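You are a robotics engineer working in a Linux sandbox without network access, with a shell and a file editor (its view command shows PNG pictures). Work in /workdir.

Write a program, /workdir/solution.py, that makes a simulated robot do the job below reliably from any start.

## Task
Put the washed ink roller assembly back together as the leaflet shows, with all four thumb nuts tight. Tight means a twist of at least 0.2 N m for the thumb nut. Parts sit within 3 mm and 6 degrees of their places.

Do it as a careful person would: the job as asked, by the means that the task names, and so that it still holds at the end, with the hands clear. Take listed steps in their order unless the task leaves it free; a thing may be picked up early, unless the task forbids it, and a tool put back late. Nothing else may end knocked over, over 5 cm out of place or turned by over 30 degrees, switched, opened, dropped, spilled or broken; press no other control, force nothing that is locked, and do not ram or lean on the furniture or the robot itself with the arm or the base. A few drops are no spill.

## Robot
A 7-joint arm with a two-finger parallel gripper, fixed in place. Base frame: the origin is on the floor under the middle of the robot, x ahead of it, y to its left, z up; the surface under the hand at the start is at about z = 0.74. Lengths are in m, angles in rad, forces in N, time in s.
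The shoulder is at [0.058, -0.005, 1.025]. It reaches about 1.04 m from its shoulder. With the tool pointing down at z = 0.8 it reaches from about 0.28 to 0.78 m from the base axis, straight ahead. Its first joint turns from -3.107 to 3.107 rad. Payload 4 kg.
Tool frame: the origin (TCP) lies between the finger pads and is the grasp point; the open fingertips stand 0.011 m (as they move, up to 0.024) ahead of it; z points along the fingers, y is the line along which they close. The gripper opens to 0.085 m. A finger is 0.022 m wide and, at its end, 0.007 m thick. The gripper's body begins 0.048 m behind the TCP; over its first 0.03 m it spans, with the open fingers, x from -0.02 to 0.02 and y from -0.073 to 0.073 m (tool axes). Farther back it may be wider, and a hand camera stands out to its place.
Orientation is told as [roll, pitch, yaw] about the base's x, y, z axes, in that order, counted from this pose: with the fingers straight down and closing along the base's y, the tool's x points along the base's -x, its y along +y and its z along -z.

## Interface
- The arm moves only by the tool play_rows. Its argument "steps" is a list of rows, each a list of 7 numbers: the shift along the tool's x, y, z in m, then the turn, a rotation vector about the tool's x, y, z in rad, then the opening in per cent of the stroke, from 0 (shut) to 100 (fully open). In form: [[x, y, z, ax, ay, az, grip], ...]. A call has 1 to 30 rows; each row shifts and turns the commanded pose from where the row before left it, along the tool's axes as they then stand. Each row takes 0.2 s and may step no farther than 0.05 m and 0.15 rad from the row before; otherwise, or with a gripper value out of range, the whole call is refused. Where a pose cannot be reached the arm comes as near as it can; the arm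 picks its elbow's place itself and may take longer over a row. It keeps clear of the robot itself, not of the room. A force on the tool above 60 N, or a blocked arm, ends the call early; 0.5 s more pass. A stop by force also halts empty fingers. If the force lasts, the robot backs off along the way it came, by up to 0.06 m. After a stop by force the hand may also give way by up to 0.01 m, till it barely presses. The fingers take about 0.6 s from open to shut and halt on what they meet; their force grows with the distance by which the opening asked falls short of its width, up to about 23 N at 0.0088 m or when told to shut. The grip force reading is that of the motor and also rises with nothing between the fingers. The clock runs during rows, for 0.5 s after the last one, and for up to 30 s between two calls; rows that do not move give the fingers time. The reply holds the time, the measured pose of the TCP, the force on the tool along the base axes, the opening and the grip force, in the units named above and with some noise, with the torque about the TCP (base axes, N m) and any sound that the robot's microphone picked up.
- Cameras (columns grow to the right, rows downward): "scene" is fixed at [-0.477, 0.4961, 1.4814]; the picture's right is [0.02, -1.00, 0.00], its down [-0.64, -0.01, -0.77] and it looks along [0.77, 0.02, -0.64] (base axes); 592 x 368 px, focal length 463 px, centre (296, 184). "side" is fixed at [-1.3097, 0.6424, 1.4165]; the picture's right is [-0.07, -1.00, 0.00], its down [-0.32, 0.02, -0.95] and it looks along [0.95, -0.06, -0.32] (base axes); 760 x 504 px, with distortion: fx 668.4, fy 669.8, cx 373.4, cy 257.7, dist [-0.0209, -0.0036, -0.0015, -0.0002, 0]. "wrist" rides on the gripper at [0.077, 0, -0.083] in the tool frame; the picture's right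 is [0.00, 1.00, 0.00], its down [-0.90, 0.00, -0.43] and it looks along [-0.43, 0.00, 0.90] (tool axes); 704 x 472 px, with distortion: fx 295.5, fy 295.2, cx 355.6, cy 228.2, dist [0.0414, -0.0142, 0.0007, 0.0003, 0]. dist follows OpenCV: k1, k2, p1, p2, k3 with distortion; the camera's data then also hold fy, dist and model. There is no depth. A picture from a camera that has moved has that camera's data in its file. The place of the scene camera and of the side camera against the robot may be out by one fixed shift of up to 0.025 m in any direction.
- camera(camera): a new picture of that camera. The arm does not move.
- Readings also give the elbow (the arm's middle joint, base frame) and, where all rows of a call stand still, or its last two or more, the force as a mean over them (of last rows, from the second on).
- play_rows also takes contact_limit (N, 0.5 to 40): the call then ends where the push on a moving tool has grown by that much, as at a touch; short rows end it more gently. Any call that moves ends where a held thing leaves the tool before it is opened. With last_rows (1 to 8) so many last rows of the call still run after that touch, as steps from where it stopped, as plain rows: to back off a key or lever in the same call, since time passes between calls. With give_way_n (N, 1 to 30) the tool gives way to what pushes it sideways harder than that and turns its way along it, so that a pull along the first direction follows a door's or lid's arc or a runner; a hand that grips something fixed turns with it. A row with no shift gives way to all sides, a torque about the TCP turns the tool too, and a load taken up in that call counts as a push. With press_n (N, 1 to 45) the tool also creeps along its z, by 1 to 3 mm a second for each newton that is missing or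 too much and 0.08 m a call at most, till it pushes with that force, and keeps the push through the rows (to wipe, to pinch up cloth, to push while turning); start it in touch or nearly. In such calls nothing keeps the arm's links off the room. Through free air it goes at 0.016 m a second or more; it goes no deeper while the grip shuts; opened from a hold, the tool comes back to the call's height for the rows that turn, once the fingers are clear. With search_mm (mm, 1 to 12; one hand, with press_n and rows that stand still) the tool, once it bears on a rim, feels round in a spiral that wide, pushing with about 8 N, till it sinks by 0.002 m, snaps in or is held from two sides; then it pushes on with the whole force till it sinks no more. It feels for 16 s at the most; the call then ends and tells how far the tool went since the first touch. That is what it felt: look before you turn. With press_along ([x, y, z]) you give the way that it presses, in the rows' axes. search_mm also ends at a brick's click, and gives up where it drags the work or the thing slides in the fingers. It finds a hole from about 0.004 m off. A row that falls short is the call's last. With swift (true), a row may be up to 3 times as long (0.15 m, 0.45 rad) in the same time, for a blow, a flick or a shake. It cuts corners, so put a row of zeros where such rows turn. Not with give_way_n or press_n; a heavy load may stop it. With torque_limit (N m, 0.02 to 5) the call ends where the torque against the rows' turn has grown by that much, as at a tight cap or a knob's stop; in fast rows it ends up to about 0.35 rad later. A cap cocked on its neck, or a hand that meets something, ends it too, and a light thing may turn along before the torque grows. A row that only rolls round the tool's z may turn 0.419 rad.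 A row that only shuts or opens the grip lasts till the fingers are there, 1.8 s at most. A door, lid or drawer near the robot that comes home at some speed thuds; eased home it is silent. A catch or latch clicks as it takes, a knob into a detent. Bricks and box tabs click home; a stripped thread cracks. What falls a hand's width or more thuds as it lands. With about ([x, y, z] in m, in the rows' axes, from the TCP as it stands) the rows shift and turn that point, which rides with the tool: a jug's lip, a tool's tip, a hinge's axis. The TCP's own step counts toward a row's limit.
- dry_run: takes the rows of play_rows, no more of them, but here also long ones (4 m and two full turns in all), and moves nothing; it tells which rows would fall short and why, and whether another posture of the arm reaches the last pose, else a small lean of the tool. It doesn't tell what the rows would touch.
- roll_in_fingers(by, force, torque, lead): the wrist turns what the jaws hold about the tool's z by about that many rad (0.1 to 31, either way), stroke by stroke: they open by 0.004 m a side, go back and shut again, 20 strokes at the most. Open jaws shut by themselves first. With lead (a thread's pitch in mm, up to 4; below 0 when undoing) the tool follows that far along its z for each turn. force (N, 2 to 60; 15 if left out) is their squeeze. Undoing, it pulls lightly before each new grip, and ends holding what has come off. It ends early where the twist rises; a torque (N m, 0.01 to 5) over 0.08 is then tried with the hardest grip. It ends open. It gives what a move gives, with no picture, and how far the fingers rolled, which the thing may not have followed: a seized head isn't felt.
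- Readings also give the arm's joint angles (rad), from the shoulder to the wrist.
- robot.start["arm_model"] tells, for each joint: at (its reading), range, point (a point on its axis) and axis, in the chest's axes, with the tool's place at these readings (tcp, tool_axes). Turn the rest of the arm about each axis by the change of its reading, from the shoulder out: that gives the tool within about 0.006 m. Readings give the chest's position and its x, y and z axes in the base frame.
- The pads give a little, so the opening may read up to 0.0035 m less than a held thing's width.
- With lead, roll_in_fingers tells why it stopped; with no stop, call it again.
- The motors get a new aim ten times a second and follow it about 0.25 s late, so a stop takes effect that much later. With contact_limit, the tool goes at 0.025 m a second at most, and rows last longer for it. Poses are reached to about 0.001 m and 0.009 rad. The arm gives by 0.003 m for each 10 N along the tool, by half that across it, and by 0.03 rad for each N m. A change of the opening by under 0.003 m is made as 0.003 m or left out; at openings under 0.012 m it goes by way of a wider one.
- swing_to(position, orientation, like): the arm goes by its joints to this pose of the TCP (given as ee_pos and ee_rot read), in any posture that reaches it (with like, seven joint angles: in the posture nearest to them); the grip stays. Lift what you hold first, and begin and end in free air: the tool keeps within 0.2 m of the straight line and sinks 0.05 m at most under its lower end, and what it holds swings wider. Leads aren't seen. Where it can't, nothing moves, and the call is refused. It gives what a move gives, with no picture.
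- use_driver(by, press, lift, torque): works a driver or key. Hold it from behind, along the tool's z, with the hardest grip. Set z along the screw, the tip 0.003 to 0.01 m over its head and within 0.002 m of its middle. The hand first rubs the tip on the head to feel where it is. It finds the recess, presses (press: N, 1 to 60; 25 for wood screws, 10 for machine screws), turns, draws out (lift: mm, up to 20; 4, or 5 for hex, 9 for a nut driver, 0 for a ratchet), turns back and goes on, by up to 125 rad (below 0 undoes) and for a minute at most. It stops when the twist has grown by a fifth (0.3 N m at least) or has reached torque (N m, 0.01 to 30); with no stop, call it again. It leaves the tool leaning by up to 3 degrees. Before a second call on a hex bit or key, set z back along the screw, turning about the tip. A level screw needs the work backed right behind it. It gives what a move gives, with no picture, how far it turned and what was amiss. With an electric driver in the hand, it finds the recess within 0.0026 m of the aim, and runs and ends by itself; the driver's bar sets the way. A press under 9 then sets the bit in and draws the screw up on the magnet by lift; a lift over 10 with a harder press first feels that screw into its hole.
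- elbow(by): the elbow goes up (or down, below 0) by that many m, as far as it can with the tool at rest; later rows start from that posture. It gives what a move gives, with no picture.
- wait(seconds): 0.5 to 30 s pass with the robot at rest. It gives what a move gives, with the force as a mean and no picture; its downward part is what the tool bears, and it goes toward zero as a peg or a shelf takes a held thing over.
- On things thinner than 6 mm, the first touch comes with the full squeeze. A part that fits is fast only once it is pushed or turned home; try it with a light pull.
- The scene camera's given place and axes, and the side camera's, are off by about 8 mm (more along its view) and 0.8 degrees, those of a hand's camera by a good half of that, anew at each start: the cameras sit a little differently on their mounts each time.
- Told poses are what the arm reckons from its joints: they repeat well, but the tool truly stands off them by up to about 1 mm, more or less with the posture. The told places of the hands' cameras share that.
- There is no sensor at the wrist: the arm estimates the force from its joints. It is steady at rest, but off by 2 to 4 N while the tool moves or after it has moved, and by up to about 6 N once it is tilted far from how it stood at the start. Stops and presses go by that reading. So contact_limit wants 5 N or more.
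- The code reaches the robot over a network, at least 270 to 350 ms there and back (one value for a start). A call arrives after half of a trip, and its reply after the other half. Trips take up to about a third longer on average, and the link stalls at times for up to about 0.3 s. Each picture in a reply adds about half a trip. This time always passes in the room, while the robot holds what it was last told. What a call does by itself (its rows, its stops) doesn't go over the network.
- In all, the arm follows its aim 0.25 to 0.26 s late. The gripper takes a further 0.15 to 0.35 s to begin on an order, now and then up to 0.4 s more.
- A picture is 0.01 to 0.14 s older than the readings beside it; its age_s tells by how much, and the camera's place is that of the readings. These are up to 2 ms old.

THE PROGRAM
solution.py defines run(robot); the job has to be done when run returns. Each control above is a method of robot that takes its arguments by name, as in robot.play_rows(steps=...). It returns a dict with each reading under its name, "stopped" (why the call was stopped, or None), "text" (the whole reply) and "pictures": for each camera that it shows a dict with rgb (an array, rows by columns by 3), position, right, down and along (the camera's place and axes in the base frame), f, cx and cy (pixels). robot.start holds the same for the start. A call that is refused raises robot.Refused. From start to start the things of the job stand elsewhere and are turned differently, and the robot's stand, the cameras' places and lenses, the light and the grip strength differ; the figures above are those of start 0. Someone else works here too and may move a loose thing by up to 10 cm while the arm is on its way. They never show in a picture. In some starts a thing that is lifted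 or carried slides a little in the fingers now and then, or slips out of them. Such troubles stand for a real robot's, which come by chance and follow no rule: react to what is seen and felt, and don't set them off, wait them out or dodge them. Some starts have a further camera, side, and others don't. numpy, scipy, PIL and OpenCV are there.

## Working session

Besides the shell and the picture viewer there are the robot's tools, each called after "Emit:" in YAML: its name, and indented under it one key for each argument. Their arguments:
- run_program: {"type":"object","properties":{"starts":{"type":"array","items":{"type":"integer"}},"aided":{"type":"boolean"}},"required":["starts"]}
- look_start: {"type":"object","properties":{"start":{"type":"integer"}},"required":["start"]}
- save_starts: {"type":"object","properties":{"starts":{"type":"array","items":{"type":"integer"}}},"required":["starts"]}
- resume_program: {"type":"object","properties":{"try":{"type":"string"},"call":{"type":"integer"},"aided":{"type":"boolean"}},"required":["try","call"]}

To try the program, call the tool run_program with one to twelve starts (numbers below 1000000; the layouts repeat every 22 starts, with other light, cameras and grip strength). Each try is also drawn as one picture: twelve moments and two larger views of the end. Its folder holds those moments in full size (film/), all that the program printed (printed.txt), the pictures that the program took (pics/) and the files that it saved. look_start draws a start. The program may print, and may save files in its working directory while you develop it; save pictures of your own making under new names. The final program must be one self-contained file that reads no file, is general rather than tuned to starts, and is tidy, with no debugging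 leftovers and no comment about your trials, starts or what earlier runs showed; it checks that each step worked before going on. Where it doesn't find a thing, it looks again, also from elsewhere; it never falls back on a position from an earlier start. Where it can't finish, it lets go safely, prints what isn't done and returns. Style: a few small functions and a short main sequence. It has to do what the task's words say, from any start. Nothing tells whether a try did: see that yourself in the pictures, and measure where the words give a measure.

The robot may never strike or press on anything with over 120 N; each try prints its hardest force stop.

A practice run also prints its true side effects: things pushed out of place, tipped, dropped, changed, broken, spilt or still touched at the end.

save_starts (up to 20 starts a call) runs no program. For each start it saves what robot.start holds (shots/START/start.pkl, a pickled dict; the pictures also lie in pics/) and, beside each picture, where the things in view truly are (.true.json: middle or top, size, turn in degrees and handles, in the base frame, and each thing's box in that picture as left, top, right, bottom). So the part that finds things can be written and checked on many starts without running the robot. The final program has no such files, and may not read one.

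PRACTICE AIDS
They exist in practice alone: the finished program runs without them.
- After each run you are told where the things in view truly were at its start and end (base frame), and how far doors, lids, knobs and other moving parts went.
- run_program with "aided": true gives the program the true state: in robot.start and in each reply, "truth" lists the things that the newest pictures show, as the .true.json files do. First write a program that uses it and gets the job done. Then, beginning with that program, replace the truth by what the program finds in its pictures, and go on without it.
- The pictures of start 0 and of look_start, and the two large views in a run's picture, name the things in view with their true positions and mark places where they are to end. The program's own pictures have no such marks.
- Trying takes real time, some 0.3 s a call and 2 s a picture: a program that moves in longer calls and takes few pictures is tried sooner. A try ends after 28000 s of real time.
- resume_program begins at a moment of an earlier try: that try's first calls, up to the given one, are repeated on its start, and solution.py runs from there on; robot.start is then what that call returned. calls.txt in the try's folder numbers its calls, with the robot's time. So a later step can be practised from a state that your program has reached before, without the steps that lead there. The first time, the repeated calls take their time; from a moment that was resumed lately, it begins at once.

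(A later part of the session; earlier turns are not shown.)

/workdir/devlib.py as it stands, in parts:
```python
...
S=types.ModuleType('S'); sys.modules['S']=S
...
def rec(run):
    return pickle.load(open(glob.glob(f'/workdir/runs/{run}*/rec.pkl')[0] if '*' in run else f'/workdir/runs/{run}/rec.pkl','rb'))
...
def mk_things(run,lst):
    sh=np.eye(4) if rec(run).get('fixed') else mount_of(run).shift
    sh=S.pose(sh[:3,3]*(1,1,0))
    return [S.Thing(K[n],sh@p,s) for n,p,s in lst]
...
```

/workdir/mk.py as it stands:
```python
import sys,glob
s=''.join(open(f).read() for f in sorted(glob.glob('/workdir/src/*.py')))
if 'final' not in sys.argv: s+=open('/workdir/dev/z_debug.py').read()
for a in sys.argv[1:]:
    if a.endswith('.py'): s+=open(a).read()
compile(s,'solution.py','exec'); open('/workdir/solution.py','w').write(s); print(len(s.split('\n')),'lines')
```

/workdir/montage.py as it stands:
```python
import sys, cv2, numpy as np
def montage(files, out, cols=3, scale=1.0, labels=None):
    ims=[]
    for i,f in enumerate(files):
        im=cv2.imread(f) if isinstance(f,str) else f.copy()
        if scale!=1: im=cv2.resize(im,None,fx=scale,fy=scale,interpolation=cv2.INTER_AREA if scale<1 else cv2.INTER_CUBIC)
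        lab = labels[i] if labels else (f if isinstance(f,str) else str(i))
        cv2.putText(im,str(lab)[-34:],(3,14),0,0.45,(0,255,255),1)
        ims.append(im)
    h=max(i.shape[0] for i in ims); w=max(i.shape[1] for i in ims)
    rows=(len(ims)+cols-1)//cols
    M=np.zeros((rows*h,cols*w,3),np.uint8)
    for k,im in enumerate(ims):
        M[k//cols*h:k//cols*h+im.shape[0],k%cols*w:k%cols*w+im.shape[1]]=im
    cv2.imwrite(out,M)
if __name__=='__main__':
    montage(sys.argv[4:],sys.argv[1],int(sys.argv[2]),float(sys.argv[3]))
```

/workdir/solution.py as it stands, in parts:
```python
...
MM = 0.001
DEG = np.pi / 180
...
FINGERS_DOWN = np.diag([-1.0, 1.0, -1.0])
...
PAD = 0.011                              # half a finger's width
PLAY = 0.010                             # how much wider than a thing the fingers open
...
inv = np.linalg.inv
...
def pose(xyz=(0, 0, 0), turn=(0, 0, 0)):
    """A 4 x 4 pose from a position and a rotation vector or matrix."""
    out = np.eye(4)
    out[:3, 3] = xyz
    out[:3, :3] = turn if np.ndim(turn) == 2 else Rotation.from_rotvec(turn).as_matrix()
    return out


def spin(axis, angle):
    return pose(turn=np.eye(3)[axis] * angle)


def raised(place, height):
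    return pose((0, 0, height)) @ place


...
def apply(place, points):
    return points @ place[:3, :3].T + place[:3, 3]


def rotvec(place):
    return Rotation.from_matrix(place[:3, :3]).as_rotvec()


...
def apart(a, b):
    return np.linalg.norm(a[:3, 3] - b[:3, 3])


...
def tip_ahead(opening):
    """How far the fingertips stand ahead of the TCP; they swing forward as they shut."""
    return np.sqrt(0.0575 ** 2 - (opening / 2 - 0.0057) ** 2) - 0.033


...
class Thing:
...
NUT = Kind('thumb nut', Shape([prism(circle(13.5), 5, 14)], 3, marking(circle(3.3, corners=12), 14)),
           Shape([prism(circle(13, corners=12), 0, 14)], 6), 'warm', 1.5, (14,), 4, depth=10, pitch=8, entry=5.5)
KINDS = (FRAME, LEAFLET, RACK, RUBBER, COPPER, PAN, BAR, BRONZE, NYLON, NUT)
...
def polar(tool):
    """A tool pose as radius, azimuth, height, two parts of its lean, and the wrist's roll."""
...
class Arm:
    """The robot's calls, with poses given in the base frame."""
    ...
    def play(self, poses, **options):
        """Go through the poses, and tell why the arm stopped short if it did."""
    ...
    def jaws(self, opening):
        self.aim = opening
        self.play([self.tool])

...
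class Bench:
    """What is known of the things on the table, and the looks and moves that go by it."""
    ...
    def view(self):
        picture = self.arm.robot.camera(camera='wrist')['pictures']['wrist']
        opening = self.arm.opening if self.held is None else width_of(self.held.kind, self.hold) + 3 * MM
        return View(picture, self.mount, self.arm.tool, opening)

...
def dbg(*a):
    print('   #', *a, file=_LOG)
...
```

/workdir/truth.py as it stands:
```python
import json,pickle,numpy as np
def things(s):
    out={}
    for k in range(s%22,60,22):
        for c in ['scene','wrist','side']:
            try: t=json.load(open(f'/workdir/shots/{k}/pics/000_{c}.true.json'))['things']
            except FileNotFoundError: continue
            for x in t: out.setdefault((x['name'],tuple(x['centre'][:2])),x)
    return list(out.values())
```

View /workdir/tmp/a.png

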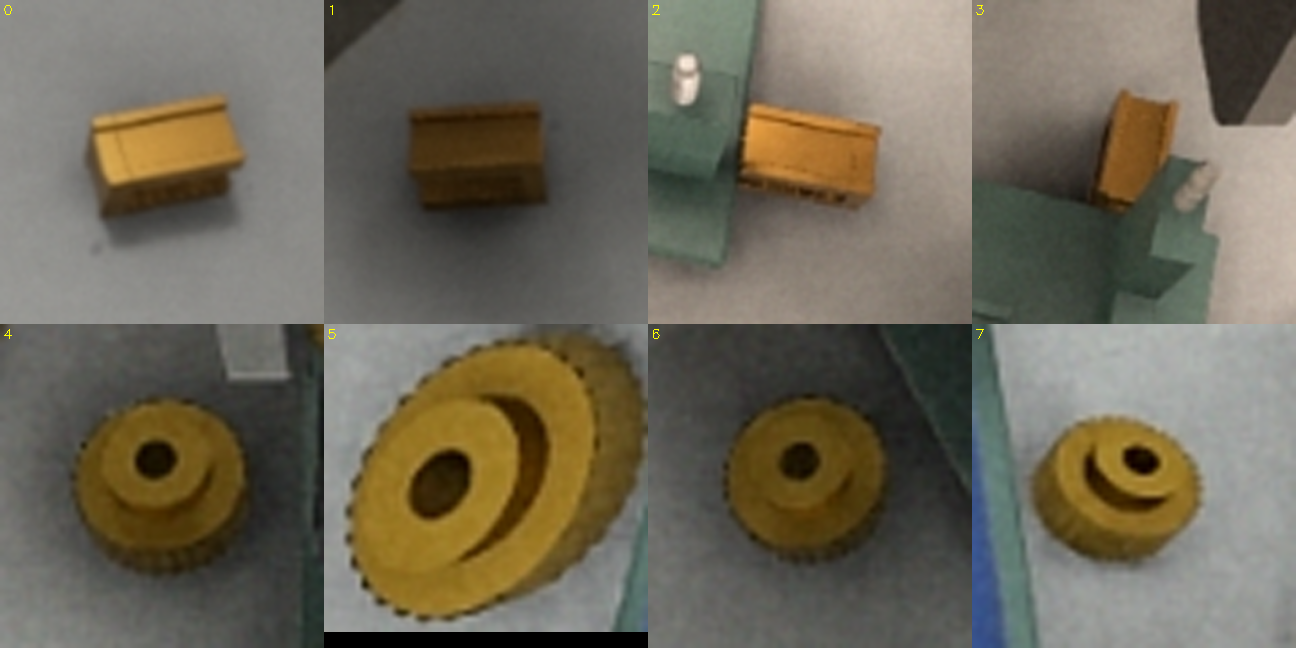

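```bash
cd /workdir && grep -n '== tighten\|not found again\|== fit_part thumb' runs/011_start44/trace.txt | cut -c1-120; cat > mkres.py <<'E'
"""mkres.py RUN CALL [extra.py]: solution.py that takes up the state of RUN at CALL; extra defines go(bench)"""
import sys,base64,zlib,subprocess
from devlib import *
run,call=sys.argv[1],int(sys.argv[2]); R=rec(run)
ev=[e for e in R['events'] if e[0] in('step','checked') and e[1]<=call][-1]
th=mk_things(run,ev[3]); hold=ev[4] if ev[0]=='step' else None
first=mk_things(run,[e for e in R['events'] if e[0]=='step'][0][3])
table=S.ConvexHull(np.vstack([S.apply(t.pose,t.kind.shape.points)[:,:2] for t in first])).equations
start={k:v for k,v in R['start'].items() if k!='truth'}
def plain(x):
    if isinstance(x,dict): return {k:plain(v) for k,v in x.items()}
    if isinstance(x,(list,tuple)): return [plain(v) for v in x]
    return x.tolist() if hasattr(x,'tolist') else x
st=plain(dict(start=start,things=[(t.kind.name,t.pose,t.seat) for t in th],hold=hold,mount=R['mount'],level=R['level'],table=table))
print('event',ev[:3])
open('tmp/res.py','w').write('''
_S = %r
def _resume(robot):
    class R: start = _S['start']
    b = Bench(R); b.arm = Arm(robot); b.arm.aim = b.arm.opening
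    K = {k.name: k for k in KINDS}
    b.things = [Thing(K[n], np.array(p), None if s is None else np.array(s)) for n, p, s in _S['things']]
    b.level = _S['level']; b.table = np.array(_S['table']); b.mount.true = b.mount.told @ np.array(_S['mount'])
    if _S['hold'] is not None:
        b.hold = np.array(_S['hold']); b.held = min(b.things, key=lambda t: apart(t.pose, b.arm.tool @ b.hold)); b.arm.aim = 0
    go(b)
_run = _resume
'''%st)
subprocess.run(['python','mk.py','tmp/res.py']+sys.argv[3:])
E
cat > dev/x_nut.py <<'E'
def go(bench):
    arm = bench.arm
    nut = [t for t in bench.things if t.kind is NUT and t.seat is not None][-1]
    LEAN, HALF = 20, 0.7
    az = polar(nut.pose)[1]
    def tool_at(yaw, sunk):
        turn = spin(2, az + yaw - np.pi) @ pose(turn=FINGERS_DOWN) @ spin(1, LEAN * DEG)
        low = pose(raised(nut.pose, 3 * MM + PAD * np.sin(LEAN * DEG) - sunk)[:3, 3])
        return low @ turn @ pose((0, 0, -tip_ahead(0.026)))
    dbg('lean', np.degrees(polar(tool_at(0, 0))[3:]))
    arm.go(raised(arm.tool, 0.03)); arm.go(raised(tool_at(HALF, 0), 0.03)); arm.go(tool_at(HALF, 0), 0.01)
    turned = 0
    for k in range(36):
        sunk = lambda a: (turned + a) / (2 * np.pi) * MM
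        way = [tool_at(HALF - a, sunk(a)) for a in np.linspace(0, 2 * HALF, 12)]
        arm.aim = 0
        stopped = arm.play([arm.tool] + way, torque_limit=0.3)
        a = -rotvec(arm.tool @ inv(way[0]))[2]; turned += a
        m = arm.reading['moment']; f = arm.reading['wrist_force']
        if stopped:
            arm.call('wait', seconds=0.5); dbg('after stop', arm.reading['moment'])
            arm.play([tool_at(HALF - a - b, sunk(0)) for b in (0.03, 0.06, 0.09, 0.12, 0.12)]); dbg('after more', arm.reading['moment'], -rotvec(arm.tool @ inv(way[0]))[2] - a)
            m = arm.reading['moment']
        arm.jaws(0.026 + PLAY)
        print('stroke %d %.2f total %.1f' % (k, a, turned), 'M', m[2], arm.reading['moment'][2], 'F', np.round(np.array(f) - arm.reading['wrist_force'], 1), (stopped or '')[:50])
        arm.play([tool_at(HALF - b, sunk(0)) for b in np.linspace(a, 0, int(a / 0.13) + 2)])
        if stopped and a < 0.3 and k > 5: break
    arm.go(raised(arm.tool, 0.05)); bench.view()
E
python mkres.py 011_start57 204 dev/x_nut.py; grep -n '^20[2-5] ' runs/011_start57/trace.txt | cut -c1-200; sed -n 200,208p runs/011_start57/calls.txt
```

```text
355:   # == fit_part thumb nut 
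374:   # == tighten thumb nut(0.2866 0.4453 0.8331 y57.3)
384:   # == fit_part thumb nut 
403:   # == tighten thumb nut(0.3475 0.5382 0.8331 y57.4)
413:   # == fit_part thumb nut 
432:   # == tighten thumb nut(0.4079 0.3666 0.8331 y57.0)
442:   # == fit_part thumb nut 
461:   # == tighten thumb nut(0.4683 0.4603 0.8331 y57.0)
1370 lines
event ('step', 204, 'tighten')
369:202 camera {'camera': 'wrist'}
372:203 play_rows 8 {'contact_limit': 7} t496 [0.4428 0.4517 0.8621] F [-1.2, 0.8, -1.3] Mz 0.0 op 25.7 q3,7 -0.11 -0.21 elb 1.30  
374:204 play_rows 1  t498 [0.4429 0.4517 0.8621] F [-1.6, 0.1, -1.3] Mz -0.02 op 35.6 q3,7 -0.10 -0.21 elb 1.30  ['mean force: [-1.41, 0.38, -1.29]']
376:205 play_rows 1  t498 [0.4414 0.4514 0.8605] F [-0.7, 0.9, -2.3] Mz -0.09 op 35.6 q3,7 -0.10 -0.22 elb 1.31  
200 489.0 s play_rows
201 492.9 s play_rows
202 493.2 s camera
203 496.1 s play_rows
204 497.5 s play_rows
205 498.5 s play_rows
206 561.2 s roll_in_fingers
207 633.5 s roll_in_fingers
208 690.1 s roll_in_fingers
```

Emit:
resume_program:
  try: "011_start57"
  call: 204
  aided: true

```text
start 57: the program ran to its end; ended at 570 s after 28 calls; force stops 0; side effects: none; picture: runs/012_start57/film.png
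truly, at the start (base frame, m): roller frame middle [0.354, 0.472, 0.789], turned -50.0 degrees; drip pan middle [0.303, 0.288, 0.748], turned 12.0 degrees; bronze bearing middle [0.474, 0.518, 0.758], turned 166.0 degrees; bronze bearing middle [0.237, 0.598, 0.758], turned -92.0 degrees; nylon bearing middle [0.35, 0.839, 0.758], turned -47.0 degrees; nylon bearing middle [0.167, 0.511, 0.758], turned -93.0 degrees; bronze bearing middle [0.103, 0.686, 0.758], turned -19.0 degrees; bronze bearing middle [0.277, 0.379, 0.758], turned 128.0 degrees; rubber roller middle [0.524, 0.26, 0.769], turned -59.0 degrees; copper roller middle [0.588, 0.299, 0.769], turned -59.0 degrees; rubber roller middle [0.46, 0.222, 0.769], turned -59.0 degrees; keeper bar middle [0.127, 0.627, 0.745], turned 138.0 degrees; keeper bar middle [0.082, 0.517, 0.745], turned 51.0 degrees; thumb nut middle [-0.02, 0.733, 0.747], turned -160.0 degrees; thumb nut middle [0.087, 0.808, 0.747], turned 108.0 degrees; thumb nut middle [0.406, 0.143, 0.747], turned -109.0 degrees
truly, at the end (base frame, m): roller frame middle [0.354, 0.472, 0.789], turned -50.0 degrees; drip pan middle [0.353, 0.472, 0.762], turned 131.0 degrees; bronze bearing middle [0.379, 0.398, 0.799], turned -49.0 degrees; bronze bearing middle [0.329, 0.546, 0.799], turned -50.0 degrees; nylon bearing middle [0.307, 0.527, 0.799], turned -50.0 degrees; nylon bearing middle [0.401, 0.417, 0.799], turned -49.0 degrees; bronze bearing middle [0.285, 0.508, 0.799], turned -49.0 degrees; bronze bearing middle [0.422, 0.436, 0.799], turned 130.0 degrees; rubber roller middle [0.334, 0.451, 0.792], turned 131.0 degrees; copper roller middle [0.355, 0.472, 0.81], turned 130.0 degrees; rubber roller middle [0.376, 0.49, 0.792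], turned 130.0 degrees; keeper bar middle [0.401, 0.417, 0.822], turned 130.0 degrees; keeper bar middle [0.307, 0.526, 0.822], turned -50.0 degrees; thumb nut middle [-0.02, 0.733, 0.747], turned -160.0 degrees; thumb nut middle [0.087, 0.808, 0.747], turned 108.0 degrees; thumb nut middle [0.443, 0.453, 0.839], turned 125.0 degrees
stroke 0 1.40 total 1.4 M 0.0 0.03 F [-2.3 -0.1 -2.2] 
stroke 1 1.41 total 2.8 M -0.01 0.0 F [-2.7 -2.7 -1.9] 
stroke 2 1.40 total 4.2 M -0.04 -0.09 F [-3.1 -0.2 -1. ] 
stroke 3 1.40 total 5.6 M 0.06 -0.05 F [ 0.3  0.2 -1.5] 
stroke 4 1.40 total 7.0 M 0.09 0.09 F [-0.3  0.2  0. ] 
stroke 5 1.40 total 8.4 M 0.02 -0.1 F [1.  0.5 0.2] 
stroke 6 0.20 total 8.6 M 0.03 0.05 F [1.2 1.1 1.4] stopped in row 5: the torque grew by the amount as
things 19 clock 570 cpu 1 rss 110
```

```bash
cd /workdir && ls && wc -l src/* dev/* && cat mk.py && cat src/a_geometry.py src/b_kinds.py
```

```text
dev
devlib.py
lib0.py
m1.py
m2.py
m3.py
meas.py
mk.py
mkres.py
montage.py
pics
runs
shots
solution.py
src
src_v1
start0
t1.py
t10.py
t2.py
t3.py
t4.py
t5.py
t6.py
t7.py
t8.py
t9.py
tmp
truth.py
  232 src/a_geometry.py
   79 src/b_kinds.py
  213 src/c_vision.py
  147 src/d_motion.py
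  234 src/e_bench.py
  119 src/f_plan.py
  186 src/g_job.py
   28 dev/x_nut.py
  119 dev/z_debug.py
 1357 total
import sys,glob
s=''.join(open(f).read() for f in sorted(glob.glob('/workdir/src/*.py')))
if 'final' not in sys.argv: s+=open('/workdir/dev/z_debug.py').read()
for a in sys.argv[1:]:
    if a.endswith('.py'): s+=open(a).read()
compile(s,'solution.py','exec'); open('/workdir/solution.py','w').write(s); print(len(s.split('\n')),'lines')
"""Reassemble the ink roller unit in the order of its leaflet.

Edge models of the parts are matched to the hand camera's pictures. Every part is looked at before
it is gripped, measured again in the fingers over the frame, felt into its seat and then checked.
"""
from dataclasses import dataclass, field
from functools import lru_cache
from itertools import product
from typing import NamedTuple

import cv2
import numpy as np
from scipy.spatial import ConvexHull
from scipy.spatial.transform import Rotation

MM = 0.001
DEG = np.pi / 180
TABLE_Z = 0.74                           # first guess; measured with the frame
SHOULDER = np.array([0.06, 0.0, 1.025])
UPPER_ARM, FOREARM, WRIST_TO_TCP = 0.421, 0.314, 0.31
LONGEST_REACH = 0.724                    # from the shoulder to the wrist
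FINGERS_DOWN = np.diag([-1.0, 1.0, -1.0])
CAMERA_PLACE, CAMERA_AXIS = np.array([0.077, 0, -0.083]), np.array([-0.43, 0, 0.9])
UP = np.array([0.0, 0.0, 1.0])
STROKE = 0.085                           # the gripper's widest opening
PAD = 0.011                              # half a finger's width
PLAY = 0.010                             # how much wider than a thing the fingers open
HOVER = 0.065                            # how far the hand stands back to look at a thing
CLEAR = 0.112                            # height over the table that clears the frame wherever it stands
PITCHES = (0, -10, 10, -20, 20, -32, 32, -45, 45, -56, 56)      # leans of the hand to try, degrees
SURE = 0.4                               # a match that counts as found
TORQUE = 0.35                            # N m, asked of each nut

inv = np.linalg.inv


class Trouble(Exception):
    """A step that cannot be finished."""


# ---------------------------------------------------------------- poses

def pose(xyz=(0, 0, 0), turn=(0, 0, 0)):
    """A 4 x 4 pose from a position and a rotation vector or matrix."""
    out = np.eye(4)
    out[:3, 3] = xyz
    out[:3, :3] = turn if np.ndim(turn) == 2 else Rotation.from_rotvec(turn).as_matrix()
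    return out


def spin(axis, angle):
    return pose(turn=np.eye(3)[axis] * angle)


def raised(place, height):
    return pose((0, 0, height)) @ place


def backed(tool, distance):
    return tool @ pose((0, 0, -distance))


def apply(place, points):
    return points @ place[:3, :3].T + place[:3, 3]


def rotvec(place):
    return Rotation.from_matrix(place[:3, :3]).as_rotvec()


def unit(vectors):
    return vectors / (np.linalg.norm(vectors, axis=-1, keepdims=True) + 1e-12)


def apart(a, b):
    return np.linalg.norm(a[:3, 3] - b[:3, 3])


def angle_between(a, b):
    return np.arccos(np.clip(unit(a) @ unit(b), -1, 1))


# ---------------------------------------------------------------- shapes (sizes in mm)

def prism(outline, low, high, axis=2):
    """A convex outline drawn out along an axis: its planes, and its edges with their two normals."""
    flat = np.array(outline, float) * MM
    if np.linalg.det([flat[1] - flat[0], flat[2] - flat[1]]) < 0:
        flat = flat[::-1]
    low, high = sorted((low * MM, high * MM))
    bottom, top = (np.roll(np.c_[flat, np.full(len(flat), z)], axis + 1, 1) for z in (low, high))
    up = np.eye(3)[axis]
    sides = unit(np.cross(np.roll(top, -1, 0) - top, up))
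    planes = np.r_[np.c_[sides, (sides * top).sum(1)], [[*up, high], [*-up, -low]]]
    edges = []
    for i, side in enumerate(sides):
        j = (i + 1) % len(sides)
        edges += [(top[i], top[j], side, up), (bottom[i], bottom[j], side, -up),
                  (bottom[j], top[j], side, sides[j])]
    return planes, edges


def box(x0, x1, y0, y1, z0, z1):
    return prism([(x0, y0), (x1, y0), (x1, y1), (x0, y1)], z0, z1)


def circle(radius, x=0, y=0, corners=24):
    angles = np.arange(corners) * 2 * np.pi / corners
    return np.c_[x + radius * np.cos(angles), y + radius * np.sin(angles)]


def rounded(half_x, half_y, radius):
    arcs = [(np.sign(np.cos(a)), np.sign(np.sin(a)), a) for a in (np.arange(16) + 0.5) * np.pi / 8]
    return [(i * (half_x - radius) + radius * np.cos(a) / 0.98, j * (half_y - radius) + radius * np.sin(a) / 0.98)
            for i, j, a in arcs]


def marking(outline, height):
    """The edges of an outline that lies in an upward face, such as the rim of a hole."""
    return [(a, b, -side, up) for a, b, side, up in prism(outline, 0, height)[1][::3]]


class Shape:
    """A union of prisms, with points every `step` mm along the edges that show on it."""

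    def __init__(self, prisms, step, marks=()):
        self.planes = np.vstack([planes for planes, _ in prisms])
        self.first = np.cumsum([0] + [len(planes) for planes, _ in prisms[:-1]])
        rows = self._sample([edge for _, edges in prisms for edge in edges], step)
        filled = sum(self.distance(rows[:, 0] + 0.05 * MM * (i * rows[:, 2] + j * rows[:, 3])) < 0
                     for i, j in ((1, 1), (1, -1), (-1, 1)))
        rows = rows[filled % 2 == 0]
        if marks:
            rows = np.r_[rows, self._sample(marks, step)]
        self.points, self.tangents, self.face_a, self.face_b = rows.transpose(1, 0, 2)
        self.smooth = (self.face_a * self.face_b).sum(1) > 0.8
        self.size = np.linalg.norm(self.points, axis=1).max()
        spread = self.points[:, :2] / np.abs(self.points[:, :2]).max(0)
        self.side = np.c_[spread, -spread].argmax(1)

    @staticmethod
    def _sample(edges, step):
        rows = []
        for a, b, face_a, face_b in edges:
            count = max(1, round(np.linalg.norm(b - a) / (step * MM)))
            rows += [(a + (b - a) * (k + 0.5) / count, unit(b - a), face_a, face_b) for k in range(count)]
        return np.array(rows)

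    def distance(self, points):
        """How far points lie outside (never overrated); below 0 inside."""
        outside = points @ self.planes[:, :3].T - self.planes[:, 3]
        return np.maximum.reduceat(outside, self.first, axis=1).min(1)

    def hides(self, points, eye, grown):
        """Which of the points this shape, grown by a margin, hides from the eye."""
        slope = (eye - points) @ self.planes[:, :3].T + 1e-12
        crossing = (self.planes[:, 3] + grown - points @ self.planes[:, :3].T) / slope
        enter = np.maximum.reduceat(np.where(slope < 0, crossing, 0), self.first, axis=1)
        leave = np.minimum.reduceat(np.where(slope > 0, crossing, 1), self.first, axis=1)
        return (np.maximum(enter, 0) < leave).any(1)

    def shows(self, eye):
        """Which of its edge points show to the eye."""
        sight = eye - self.points
        outline = (sight * self.face_a).sum(1) * (sight * self.face_b).sum(1) < 0
        seen = outline | ~self.smooth
        seen[seen] = ~self.hides(self.points[seen], eye, -0.15 * MM)
        return seen


SIDES = (-1, 1)
CORNERS = list(product(SIDES, SIDES))
PLATE_TOP, SLOT_FLOOR, WALL_TOP, BAR_TOP, STUD_TOP = 14, 41, 77, 87, 98.5
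WALL_X, SLOT_Y, STUD_Y, RIB_Y = 72, 29, 56, 33.3


def frame_shape():
    parts = [box(-99.6, 99.6, -74.6, 74.6, 0, PLATE_TOP)]
    for i in SIDES:
        parts += [box(66 * i, 78 * i, -68, 68, PLATE_TOP, SLOT_FLOOR),
                  box(-29, 29, 29.6 * i, RIB_Y * i, PLATE_TOP, 19), box(51.3 * i, 55 * i, -18, 18, PLATE_TOP, 19)]
    for i, j in CORNERS:
        parts += [box(66 * i, 78 * i, 10.5 * j, 18.5 * j, SLOT_FLOOR, WALL_TOP),
                  box(66 * i, 78 * i, 39.5 * j, 68 * j, SLOT_FLOOR, WALL_TOP),
                  prism(circle(3, WALL_X * i, STUD_Y * j, 12), WALL_TOP, STUD_TOP)]
    return Shape(parts, 4)


def bearing_shape(floor):
    parts = [box(-9.5, 9.5, -5.5, 5.5, 0, floor)] + [box(-9.5, 9.5, 5.5 * j, 10 * j, 0, 36) for j in SIDES]
    return Shape(parts + [box(6.5 * i, 9.5 * i, 10 * j, 13 * j, 0, 36) for i, j in CORNERS], 2)


def roller_shape(radius):
    return Shape([prism(circle(radius), -59.7, 59.7, axis=0), prism(circle(5, corners=16), -87.7, 87.7, axis=0)], 4)


def rack_shape():
    return Shape([box(-84, 84, -110, 110, 0, 6)] + [box(67 * i, 77 * i, -110, 110, 6, 31) for i in SIDES], 5)


def leaflet_shape():
    """A sheet that leans back by 30 degrees on its stand, with its printed rules and its dark panel."""
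    up, across, face = np.array([0.5, 0, 0.866]), np.array([0, 1.0, 0]), np.array([-0.866, 0, 0.5])
    level = [(s, -202, 202) for s in (11.5, 100, 188, 276)] + [(s, -147, -55) for s in (14, 83)]
    rising = [(y, 11.5, 276) for y in (-202, 0, 202)] + [(y, 14, 83) for y in (-147, -55)]
    rules = [((s * up + a * across) * MM, (s * up + b * across) * MM, up, face) for s, a, b in level]
    rules += [((a * up + y * across) * MM, (b * up + y * across) * MM, across, face) for y, a, b in rising]
    return Shape([prism([(2.6, 1.5), (261.5, 151), (260.5, 153), (1.6, 3.5)], -210, 210, axis=1)], 8, rules)


def tip_ahead(opening):
    """How far the fingertips stand ahead of the TCP; they swing forward as they shut."""
    return np.sqrt(0.0575 ** 2 - (opening / 2 - 0.0057) ** 2) - 0.033


@lru_cache(maxsize=None)
def hand_shape(opening_mm, whole=False):
    """The fingers in the tool frame; if whole, also the wrist, the camera and the box behind it."""
    half, tip = opening_mm / 2, tip_ahead(opening_mm * MM) / MM
    swing = np.arccos((half - 5.7) / 57.5) - 0.99
    y, z = 30.6 + 31.7 * np.cos(swing), -83.5 + 31.7 * np.sin(swing)     # the outer knuckle
    pad = [(half, tip), (half + 7.5, tip), (half + 15, tip - 38), (half, tip - 38)]
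    outer = [(half, tip - 37), (half + 30, tip - 44), (y + 9, z + 4), (y + 6, z - 8), (30, -95), (0, -95)]
    inner = [(half, tip - 41), (half + 13, tip - 38), (half + 17, tip - 47), (24, -84), (4, -80)]
    parts = [box(-36, 36, -36, 36, -110, -64)]
    for j, (outline, side) in product(SIDES, ((pad, 11), (outer, 14), (inner, 20))):
        parts.append(prism(np.array(outline)[ConvexHull(outline).vertices] * (j, 1), -side, side, axis=0))
    if whole:
        parts += [prism(circle(48, corners=10), -360, -95), box(40, 112, -26, 26, -140, -70),
                  box(-78, -30, -32, 32, -150, -85)]
    return Shape(parts, 7)


# ---------------------------------------------------------------- the things of the job

@dataclass(eq=False)
class Kind:
    name: str
    shape: Shape                # what it looks like
    bulk: Shape                 # what the hand keeps clear of
    colour: str
    cell: float                 # grid of the search over the table, mm
    levels: tuple               # heights of the edges that this search uses, mm
    count: int = 1
    across: int = 1             # its axis along which the fingers close to fit it
    depth: float = 0            # how far below its top the fingertips go, mm
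    pitch: float = 22           # how far the hand may lean while it fits it, degrees
    entry: float = 0            # height over its seat at which it can first meet something, mm
    drop: float = 0             # height over its seat from which it slides home by itself, mm
    lies: list = field(default_factory=lambda: [pose()])   # ways to rest on the table, the usual one first


@dataclass(eq=False)
class Thing:
    kind: Kind
    pose: np.ndarray
    seat: np.ndarray = None     # its place in the frame, once it is there


def width_of(kind, hold):
    """How wide a thing is between the fingers, given its pose in the tool frame."""
    return np.ptp(apply(hold, kind.bulk.points)[:, 1])


def block(half_x, half_y, low, high):
    return Shape([box(-half_x, half_x, -half_y, half_y, low, high)], 6)


def bearing_kind(name, floor, colour, count):
    return Kind(name, bearing_shape(floor), block(9.5, 13, 0, 36), colour, 1.5, (36,), count,
                across=0, depth=20, entry=36, drop=10)


def roller_kind(name, radius, colour, count, entry, drop):
    shape = roller_shape(radius)
    return Kind(name, shape, shape, colour, 3, (29,), count,
                depth=radius + 7, entry=entry, drop=drop, lies=[pose((0, 0, 29 * MM))])


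FRAME = Kind('roller frame', frame_shape(), frame_shape(), 'green', 4, (PLATE_TOP, WALL_TOP))
LEAFLET = Kind('leaflet', leaflet_shape(), Shape([prism([(0, 0), (262, 151), (0, 190)], -210, 210, axis=1)], 12),
               'any', 6, (6, 87, 163, 239, 261))
RACK = Kind('rack', rack_shape(), rack_shape(), 'warm', 4, (6, 31))
PAN = Kind('drip pan', Shape([prism(rounded(50, 28, 6), 0, 16)], 4, marking(rounded(48.5, 26.5, 4.5), 16)),
           block(50, 28, 0, 16), 'grey', 2.5, (16,), depth=9, entry=5)
BRONZE = bearing_kind('bronze bearing', 6, 'warm', 4)
NYLON = bearing_kind('nylon bearing', 24, 'grey', 2)
RUBBER = roller_kind('rubber roller', 18, 'blue', 2, entry=30, drop=6)
COPPER = roller_kind('copper roller', 15, 'warm', 1, entry=12, drop=10)
BAR = Kind('keeper bar', Shape([box(-68, 68, -9, 9, 0, 10)], 3,
                               [e for i in SIDES for e in marking(circle(4, STUD_Y * i, 0, 12), 10)]),
           block(68, 9, 0, 10), 'dark', 2.5, (10,), 2, depth=8, pitch=8, entry=21.5, drop=12)
NUT = Kind('thumb nut', Shape([prism(circle(13.5), 5, 14)], 3, marking(circle(3.3, corners=12), 14)),
           Shape([prism(circle(13, corners=12), 0, 14)], 6), 'warm', 1.5, (14,), 4, depth=10, pitch=8, entry=5.5)
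KINDS = (FRAME, LEAFLET, RACK, RUBBER, COPPER, PAN, BAR, BRONZE, NYLON, NUT)

NUT_TRAVEL = 6              # how far a nut runs down its stud, mm


def seat_at(x, y, z, yaw=0):
    return pose(np.array([x, y, z]) * MM, (0, 0, yaw))


STEPS = ([(PAN, seat_at(0, 0, PLATE_TOP))]
         + [(BRONZE, seat_at(WALL_X * i, SLOT_Y * j, SLOT_FLOOR)) for i, j in CORNERS]
         + [(NYLON, seat_at(WALL_X * i, 0, SLOT_FLOOR)) for i in SIDES]
         + [(RUBBER, seat_at(0, SLOT_Y * j, 52)) for j in SIDES]
         + [(COPPER, seat_at(0, 0, 70.2))]
         + [(BAR, seat_at(WALL_X * i, 0, WALL_TOP, np.pi / 2)) for i in SIDES]
         + [(NUT, seat_at(WALL_X * i, STUD_Y * j, BAR_TOP + NUT_TRAVEL)) for i, j in CORNERS])
```

```bash
cd /workdir && cat src/c_vision.py
```

```text
# ---------------------------------------------------------------- seeing

def told_pose(picture):
    u, _, vt = np.linalg.svd(np.array([picture['right'], picture['down'], picture['along']]).T)
    return pose(picture['position'], u @ vt)


class Mount:
    """How the hand camera sits on the tool, and how its told pose differs from the tool's readings."""

    def __init__(self, picture, tool):
        self.shift = pose(apply(tool, CAMERA_PLACE) - picture['position'])
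        self.told = inv(tool) @ self.shift @ told_pose(picture)
        self.true = self.told.copy()

    def tool_at(self, picture):
        return self.shift @ told_pose(picture) @ inv(self.told)


class View:
    """A picture of the hand camera, with its pose and its edges."""

    def __init__(self, picture, mount, opening):
        self.mount, self.tool = mount, mount.tool_at(picture)
        self.focal = np.array([picture['f'], picture.get('fy', picture['f'])])
        self.centre = np.array([picture['cx'], picture['cy']]) - 0.5
        self.lens = picture.get('dist', np.zeros(5))
        self.fingers = hand_shape(round(opening / MM))
        self.image = cv2.GaussianBlur(picture['rgb'].astype(np.float32), (0, 0), 0.7)
        pixels = self.image[::6, ::6].reshape(-1, 3)
        light = pixels.sum(1)
        self.white = np.median(pixels[light >= np.percentile(light, 70)], axis=0)
        dx, dy = (cv2.Sobel(self.image, -1, i, 1 - i, scale=1 / 8) for i in (1, 0))
        edges = np.dstack([(dx * dx).sum(2), (dy * dy).sum(2), (dx * dy).sum(2)])
        power = edges[..., 0] + edges[..., 1]
        self.grain = max(4.0, 4 * np.sqrt(np.median(power)))
        self.edges = edges / (power + self.grain ** 2)[..., None]

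    @property
    def camera(self):
        return self.tool @ self.mount.true

    def project(self, points):
        seen = apply(inv(self.camera), points)
        x, y = np.clip(seen[..., :2] / np.maximum(seen[..., 2:], 1e-3), -2, 2).T
        k1, k2, p1, p2, k3 = self.lens
        r = x * x + y * y
        gain = 1 + r * (k1 + r * (k2 + r * k3))
        bent = np.array([x * gain + 2 * p1 * x * y + p2 * (r + 2 * x * x),
                         y * gain + 2 * p2 * x * y + p1 * (r + 2 * y * y)])
        return bent.T * self.focal + self.centre

    def sees(self, points, others=()):
        """Which points lie in the picture with neither the fingers nor other things before them."""
        pixels = self.project(points)
        seen = ((pixels > 4) & (pixels < np.array(self.image.shape[1::-1]) - 5)).all(1)
        for shape, place in [(self.fingers, self.tool)] + [(t.kind.shape, t.pose) for t in others]:
            back = inv(place)
            seen[seen] = ~shape.hides(apply(back, points[seen]), apply(back, self.camera[:3, 3]), 0.5 * MM)
        return seen


def sample(image, pixels):
    pixels = pixels.astype(np.float32)
    return cv2.remap(image, pixels[..., 0], pixels[..., 1], cv2.INTER_LINEAR)


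def visible_edges(view, shape, place, others):
    """The indices of a shape's edge points that a view shows."""
    shown = np.flatnonzero(shape.shows(apply(inv(place), view.camera[:3, 3])))
    return shown[view.sees(apply(place, shape.points[shown]), others)]


def edge_pixels(view, shape, place, index):
    """Edge points in the base frame, their pixels and the edges' normals in the picture."""
    points = apply(place, shape.points[index])
    pixels = view.project(points)
    along = unit(view.project(points + 0.1 * MM * shape.tangents[index] @ place[:3, :3].T) - pixels)
    return points, pixels, along[:, ::-1] * (1, -1)


def nearest_edges(view, pixels, normals, reach):
    """For each pixel the offset of the likeliest edge along its normal, and that edge's strength."""
    steps = np.arange(-reach - 1, reach + 1.01, 0.25)
    lines = pixels[:, None] + steps[:, None] * normals[:, None]
    along = (normals[:, ::-1] * (1, -1))[:, None]
    profile = sum(sample(view.image, lines + k * along) for k in (-1, 0, 1)) / 3
    slope, steps = np.linalg.norm(profile[:, 6:] - profile[:, :-6], axis=2) / 1.5, steps[3:-3]
    peaks = np.where((slope[:, 1:-1] >= slope[:, :-2]) & (slope[:, 1:-1] > slope[:, 2:]), slope[:, 1:-1], 0)
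    best = (np.sqrt(peaks) * np.exp(-1.4 * (steps[1:-1] / reach) ** 2)).argmax(1)
    power = peaks[np.arange(len(best)), best] ** 2
    return steps[best + 1], power / (power + view.grain ** 2)


def fit(shape, place, views, slack, others=(), reaches=(5, 3, 2, 1.5), mount_slack=None):
    """Move a shape until its edges meet those of the views.

    `slack` tells how far it may shift along and turn about its own axes. With `mount_slack` the
    camera's seat on the hand is found along with it.
    """
    spread = np.r_[slack, np.zeros(6) if mount_slack is None else mount_slack] + 1e-7
    moved = np.zeros(12)
    for reach in reaches:
        rows, offsets, weights = [], [], []
        for view in views:
            index = visible_edges(view, shape, place, others)
            if len(index) < 8:
                continue
            points, pixels, normals = edge_pixels(view, shape, place, index)
            offset, strength = nearest_edges(view, pixels, normals, reach)
            pull = np.stack([((view.project(points + 0.1 * MM * axis) - pixels) * normals).sum(1)
                             for axis in np.eye(3)], axis=1) / (0.1 * MM)
            own, lens = pull @ place[:3, :3], -pull @ view.camera[:3, :3]
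            rows.append(np.c_[own, np.cross(shape.points[index], own),
                              lens, np.cross(apply(inv(view.camera), points), lens)])
            offsets.append(offset)
            weights.append(strength)
        if not rows:
            break
        rows, offsets, weights = np.vstack(rows), np.concatenate(offsets), np.concatenate(weights)
        step = np.zeros(12)
        for scale in (1.0, 0.5, 0.3, 0.3):
            weighted = rows.T * weights / (1 + ((offsets - rows @ step) / (scale * reach)) ** 2)
            step = np.linalg.solve(weighted @ rows + np.diag(spread ** -2.0), weighted @ offsets - moved / spread ** 2)
        moved += step
        place = place @ pose(step[:3], step[3:6])
        if mount_slack is not None:
            views[0].mount.true = views[0].mount.true @ pose(step[6:9], step[9:])
    return place


def has_colour(name, colours):
    """Whether colours, given as shares of the table's white, are those of the named material."""
    red, green, blue = (colours / colours.sum(1, keepdims=True)).T
    light = colours.mean(1)
    plain = (np.abs(red - blue) < 0.09) & (np.abs(green - red) < 0.04)
    test, share = {'any': (light > 0, 0), 'green': (green - red > 0.04, 0.4), 'blue': (blue - red > 0.12, 0.3),
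                   'warm': (red - blue > 0.1, 0.3), 'grey': (plain & (light > 0.35), 0.55),
                   'dark': (light < 0.65, 0.55)}[name]
    return test.mean() > share


def match(kind, place, views, others=()):
    """How well a thing at this pose explains the views on each of its four sides, from 0 to 1."""
    shape, scores, sides, colours = kind.shape, [], [], []
    for view in views:
        index = visible_edges(view, shape, place, others)
        if len(index) < 8:
            continue
        _, pixels, normals = edge_pixels(view, shape, place, index)
        offset, _ = nearest_edges(view, pixels, normals, 2)
        xx, yy, xy = sample(view.edges, (pixels + offset[:, None] * normals)[None])[0].T
        nx, ny = normals.T
        scores.append(np.maximum((xx - yy) * (nx * nx - ny * ny) + 4 * xy * nx * ny, 0) * np.exp(-0.5 * offset ** 2))
        sides.append(shape.side[index])
        inner = shape.points[index] - 1.5 * MM * (shape.face_a[index] + shape.face_b[index])
        colours.append(sample(view.image, view.project(apply(place, inner))[None])[0] / view.white + 1e-3)
    if not scores or not has_colour(kind.colour, np.vstack(colours)):
        return 0.0
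    sides = np.concatenate(sides)
    means = (np.bincount(sides, np.concatenate(scores), 4) + 0.7) / (np.bincount(sides, minlength=4) + 2)
    return float(np.prod(means) ** 0.25)


def edge_map(views, grid, height, others):
    """The views' edges as they would lie on a level plane; the two layers hold the doubled angle."""
    size, cell = len(grid), grid[0, 1, 0] - grid[0, 0, 0]
    coarse = np.dstack([cv2.resize(grid, (size // 4, size // 4)), np.full((size // 4, size // 4), height)])
    total, weight = np.zeros((size, size, 2), np.float32), np.full((size, size), 0.3, np.float32)
    for view in views:
        seen = view.sees(coarse.reshape(-1, 3), others).reshape(coarse.shape[:2]).astype(np.float32)
        seen *= np.minimum(1, (0.4 / np.linalg.norm(coarse - view.camera[:3, 3], axis=2)) ** 3)
        seen, pixels = (cv2.resize(a.astype(np.float32), (size, size)) for a in (seen, view.project(coarse)))
        (uy, vy), (ux, vx) = (g.transpose(2, 0, 1) for g in np.gradient(pixels, axis=(0, 1)))
        blur = 0.45 * cell * view.focal[0] / (view.camera[2, 3] - height + 0.03)
        xx, yy, xy = sample(cv2.GaussianBlur(view.edges, (0, 0), max(blur, 0.3)), pixels).transpose(2, 0, 1)
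        a = xx * ux * ux + 2 * xy * ux * vx + yy * vx * vx
        b = xx * uy * uy + 2 * xy * uy * vy + yy * vy * vy
        c = xx * ux * uy + xy * (ux * vy + uy * vx) + yy * vx * vy
        total += np.dstack([a - b, 2 * c]) * (seen * (xx + yy) / (a + b + 1e-9))[..., None]
        weight += seen
    return total / weight[..., None]


def sweep(kind, lie, views, middle, half, others, count):
    """The likeliest poses of a thing that rests in a given way within a square on the table."""
    cell, shape = kind.cell * MM, kind.shape
    ticks = (np.arange(4 * int((half + shape.size) / cell / 2)) * cell) - half - shape.size
    grid = np.dstack(np.meshgrid(middle[0] + ticks, middle[1] + ticks))
    maps = [edge_map(views, grid, middle[2] + z * MM, others) for z in kind.levels]
    shown = shape.shows(apply(inv(lie), np.array([0.02, 0.03, 5.0])))
    points, tangents = apply(lie, shape.points[shown]), shape.tangents[shown] @ lie[:3, :3].T
    gaps = np.abs(points[:, 2:] - np.array(kind.levels) * MM)
    used = (gaps.min(1) < 6 * MM) & (np.abs(tangents[:, 2]) < 0.9)
    spots, level = (points[used, 0] + 1j * points[used, 1]) / cell, gaps.argmin(1)[used]
    slants = -unit(tangents[used, :2]) @ (1, 1j) * (unit(tangents[used, :2]) @ (1, 1j))
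    rim = int(np.abs(spots).max()) + 2
    inner = len(ticks) - 2 * rim
    best, best_yaw = np.zeros((inner, inner), np.float32), np.zeros((inner, inner), np.float32)
    facing = np.arctan2(middle[1], middle[0])
    for yaw in facing + np.arange(-0.5, 0.5, 0.5 / rim) * np.pi if kind is not NUT else [0]:
        score = np.zeros_like(best)
        for spot, slant, k in zip(spots * np.exp(1j * yaw), slants * np.exp(2j * yaw), level):
            x, y = rim + round(spot.real), rim + round(spot.imag)
            part = maps[k][y:y + inner, x:x + inner]
            score += part[..., 0] * np.float32(slant.real) + part[..., 1] * np.float32(slant.imag)
        best_yaw[score > best] = yaw
        best = np.maximum(best, score)
    peaks = np.argwhere((best == cv2.dilate(best, np.ones((9, 9)))) & (best > 0.3 * best.max()))
    peaks = sorted(map(tuple, peaks), key=lambda p: -best[p])[:count]
    return [pose((*grid[y + rim, x + rim], middle[2]), (0, 0, best_yaw[y, x])) @ lie for y, x in peaks]
```

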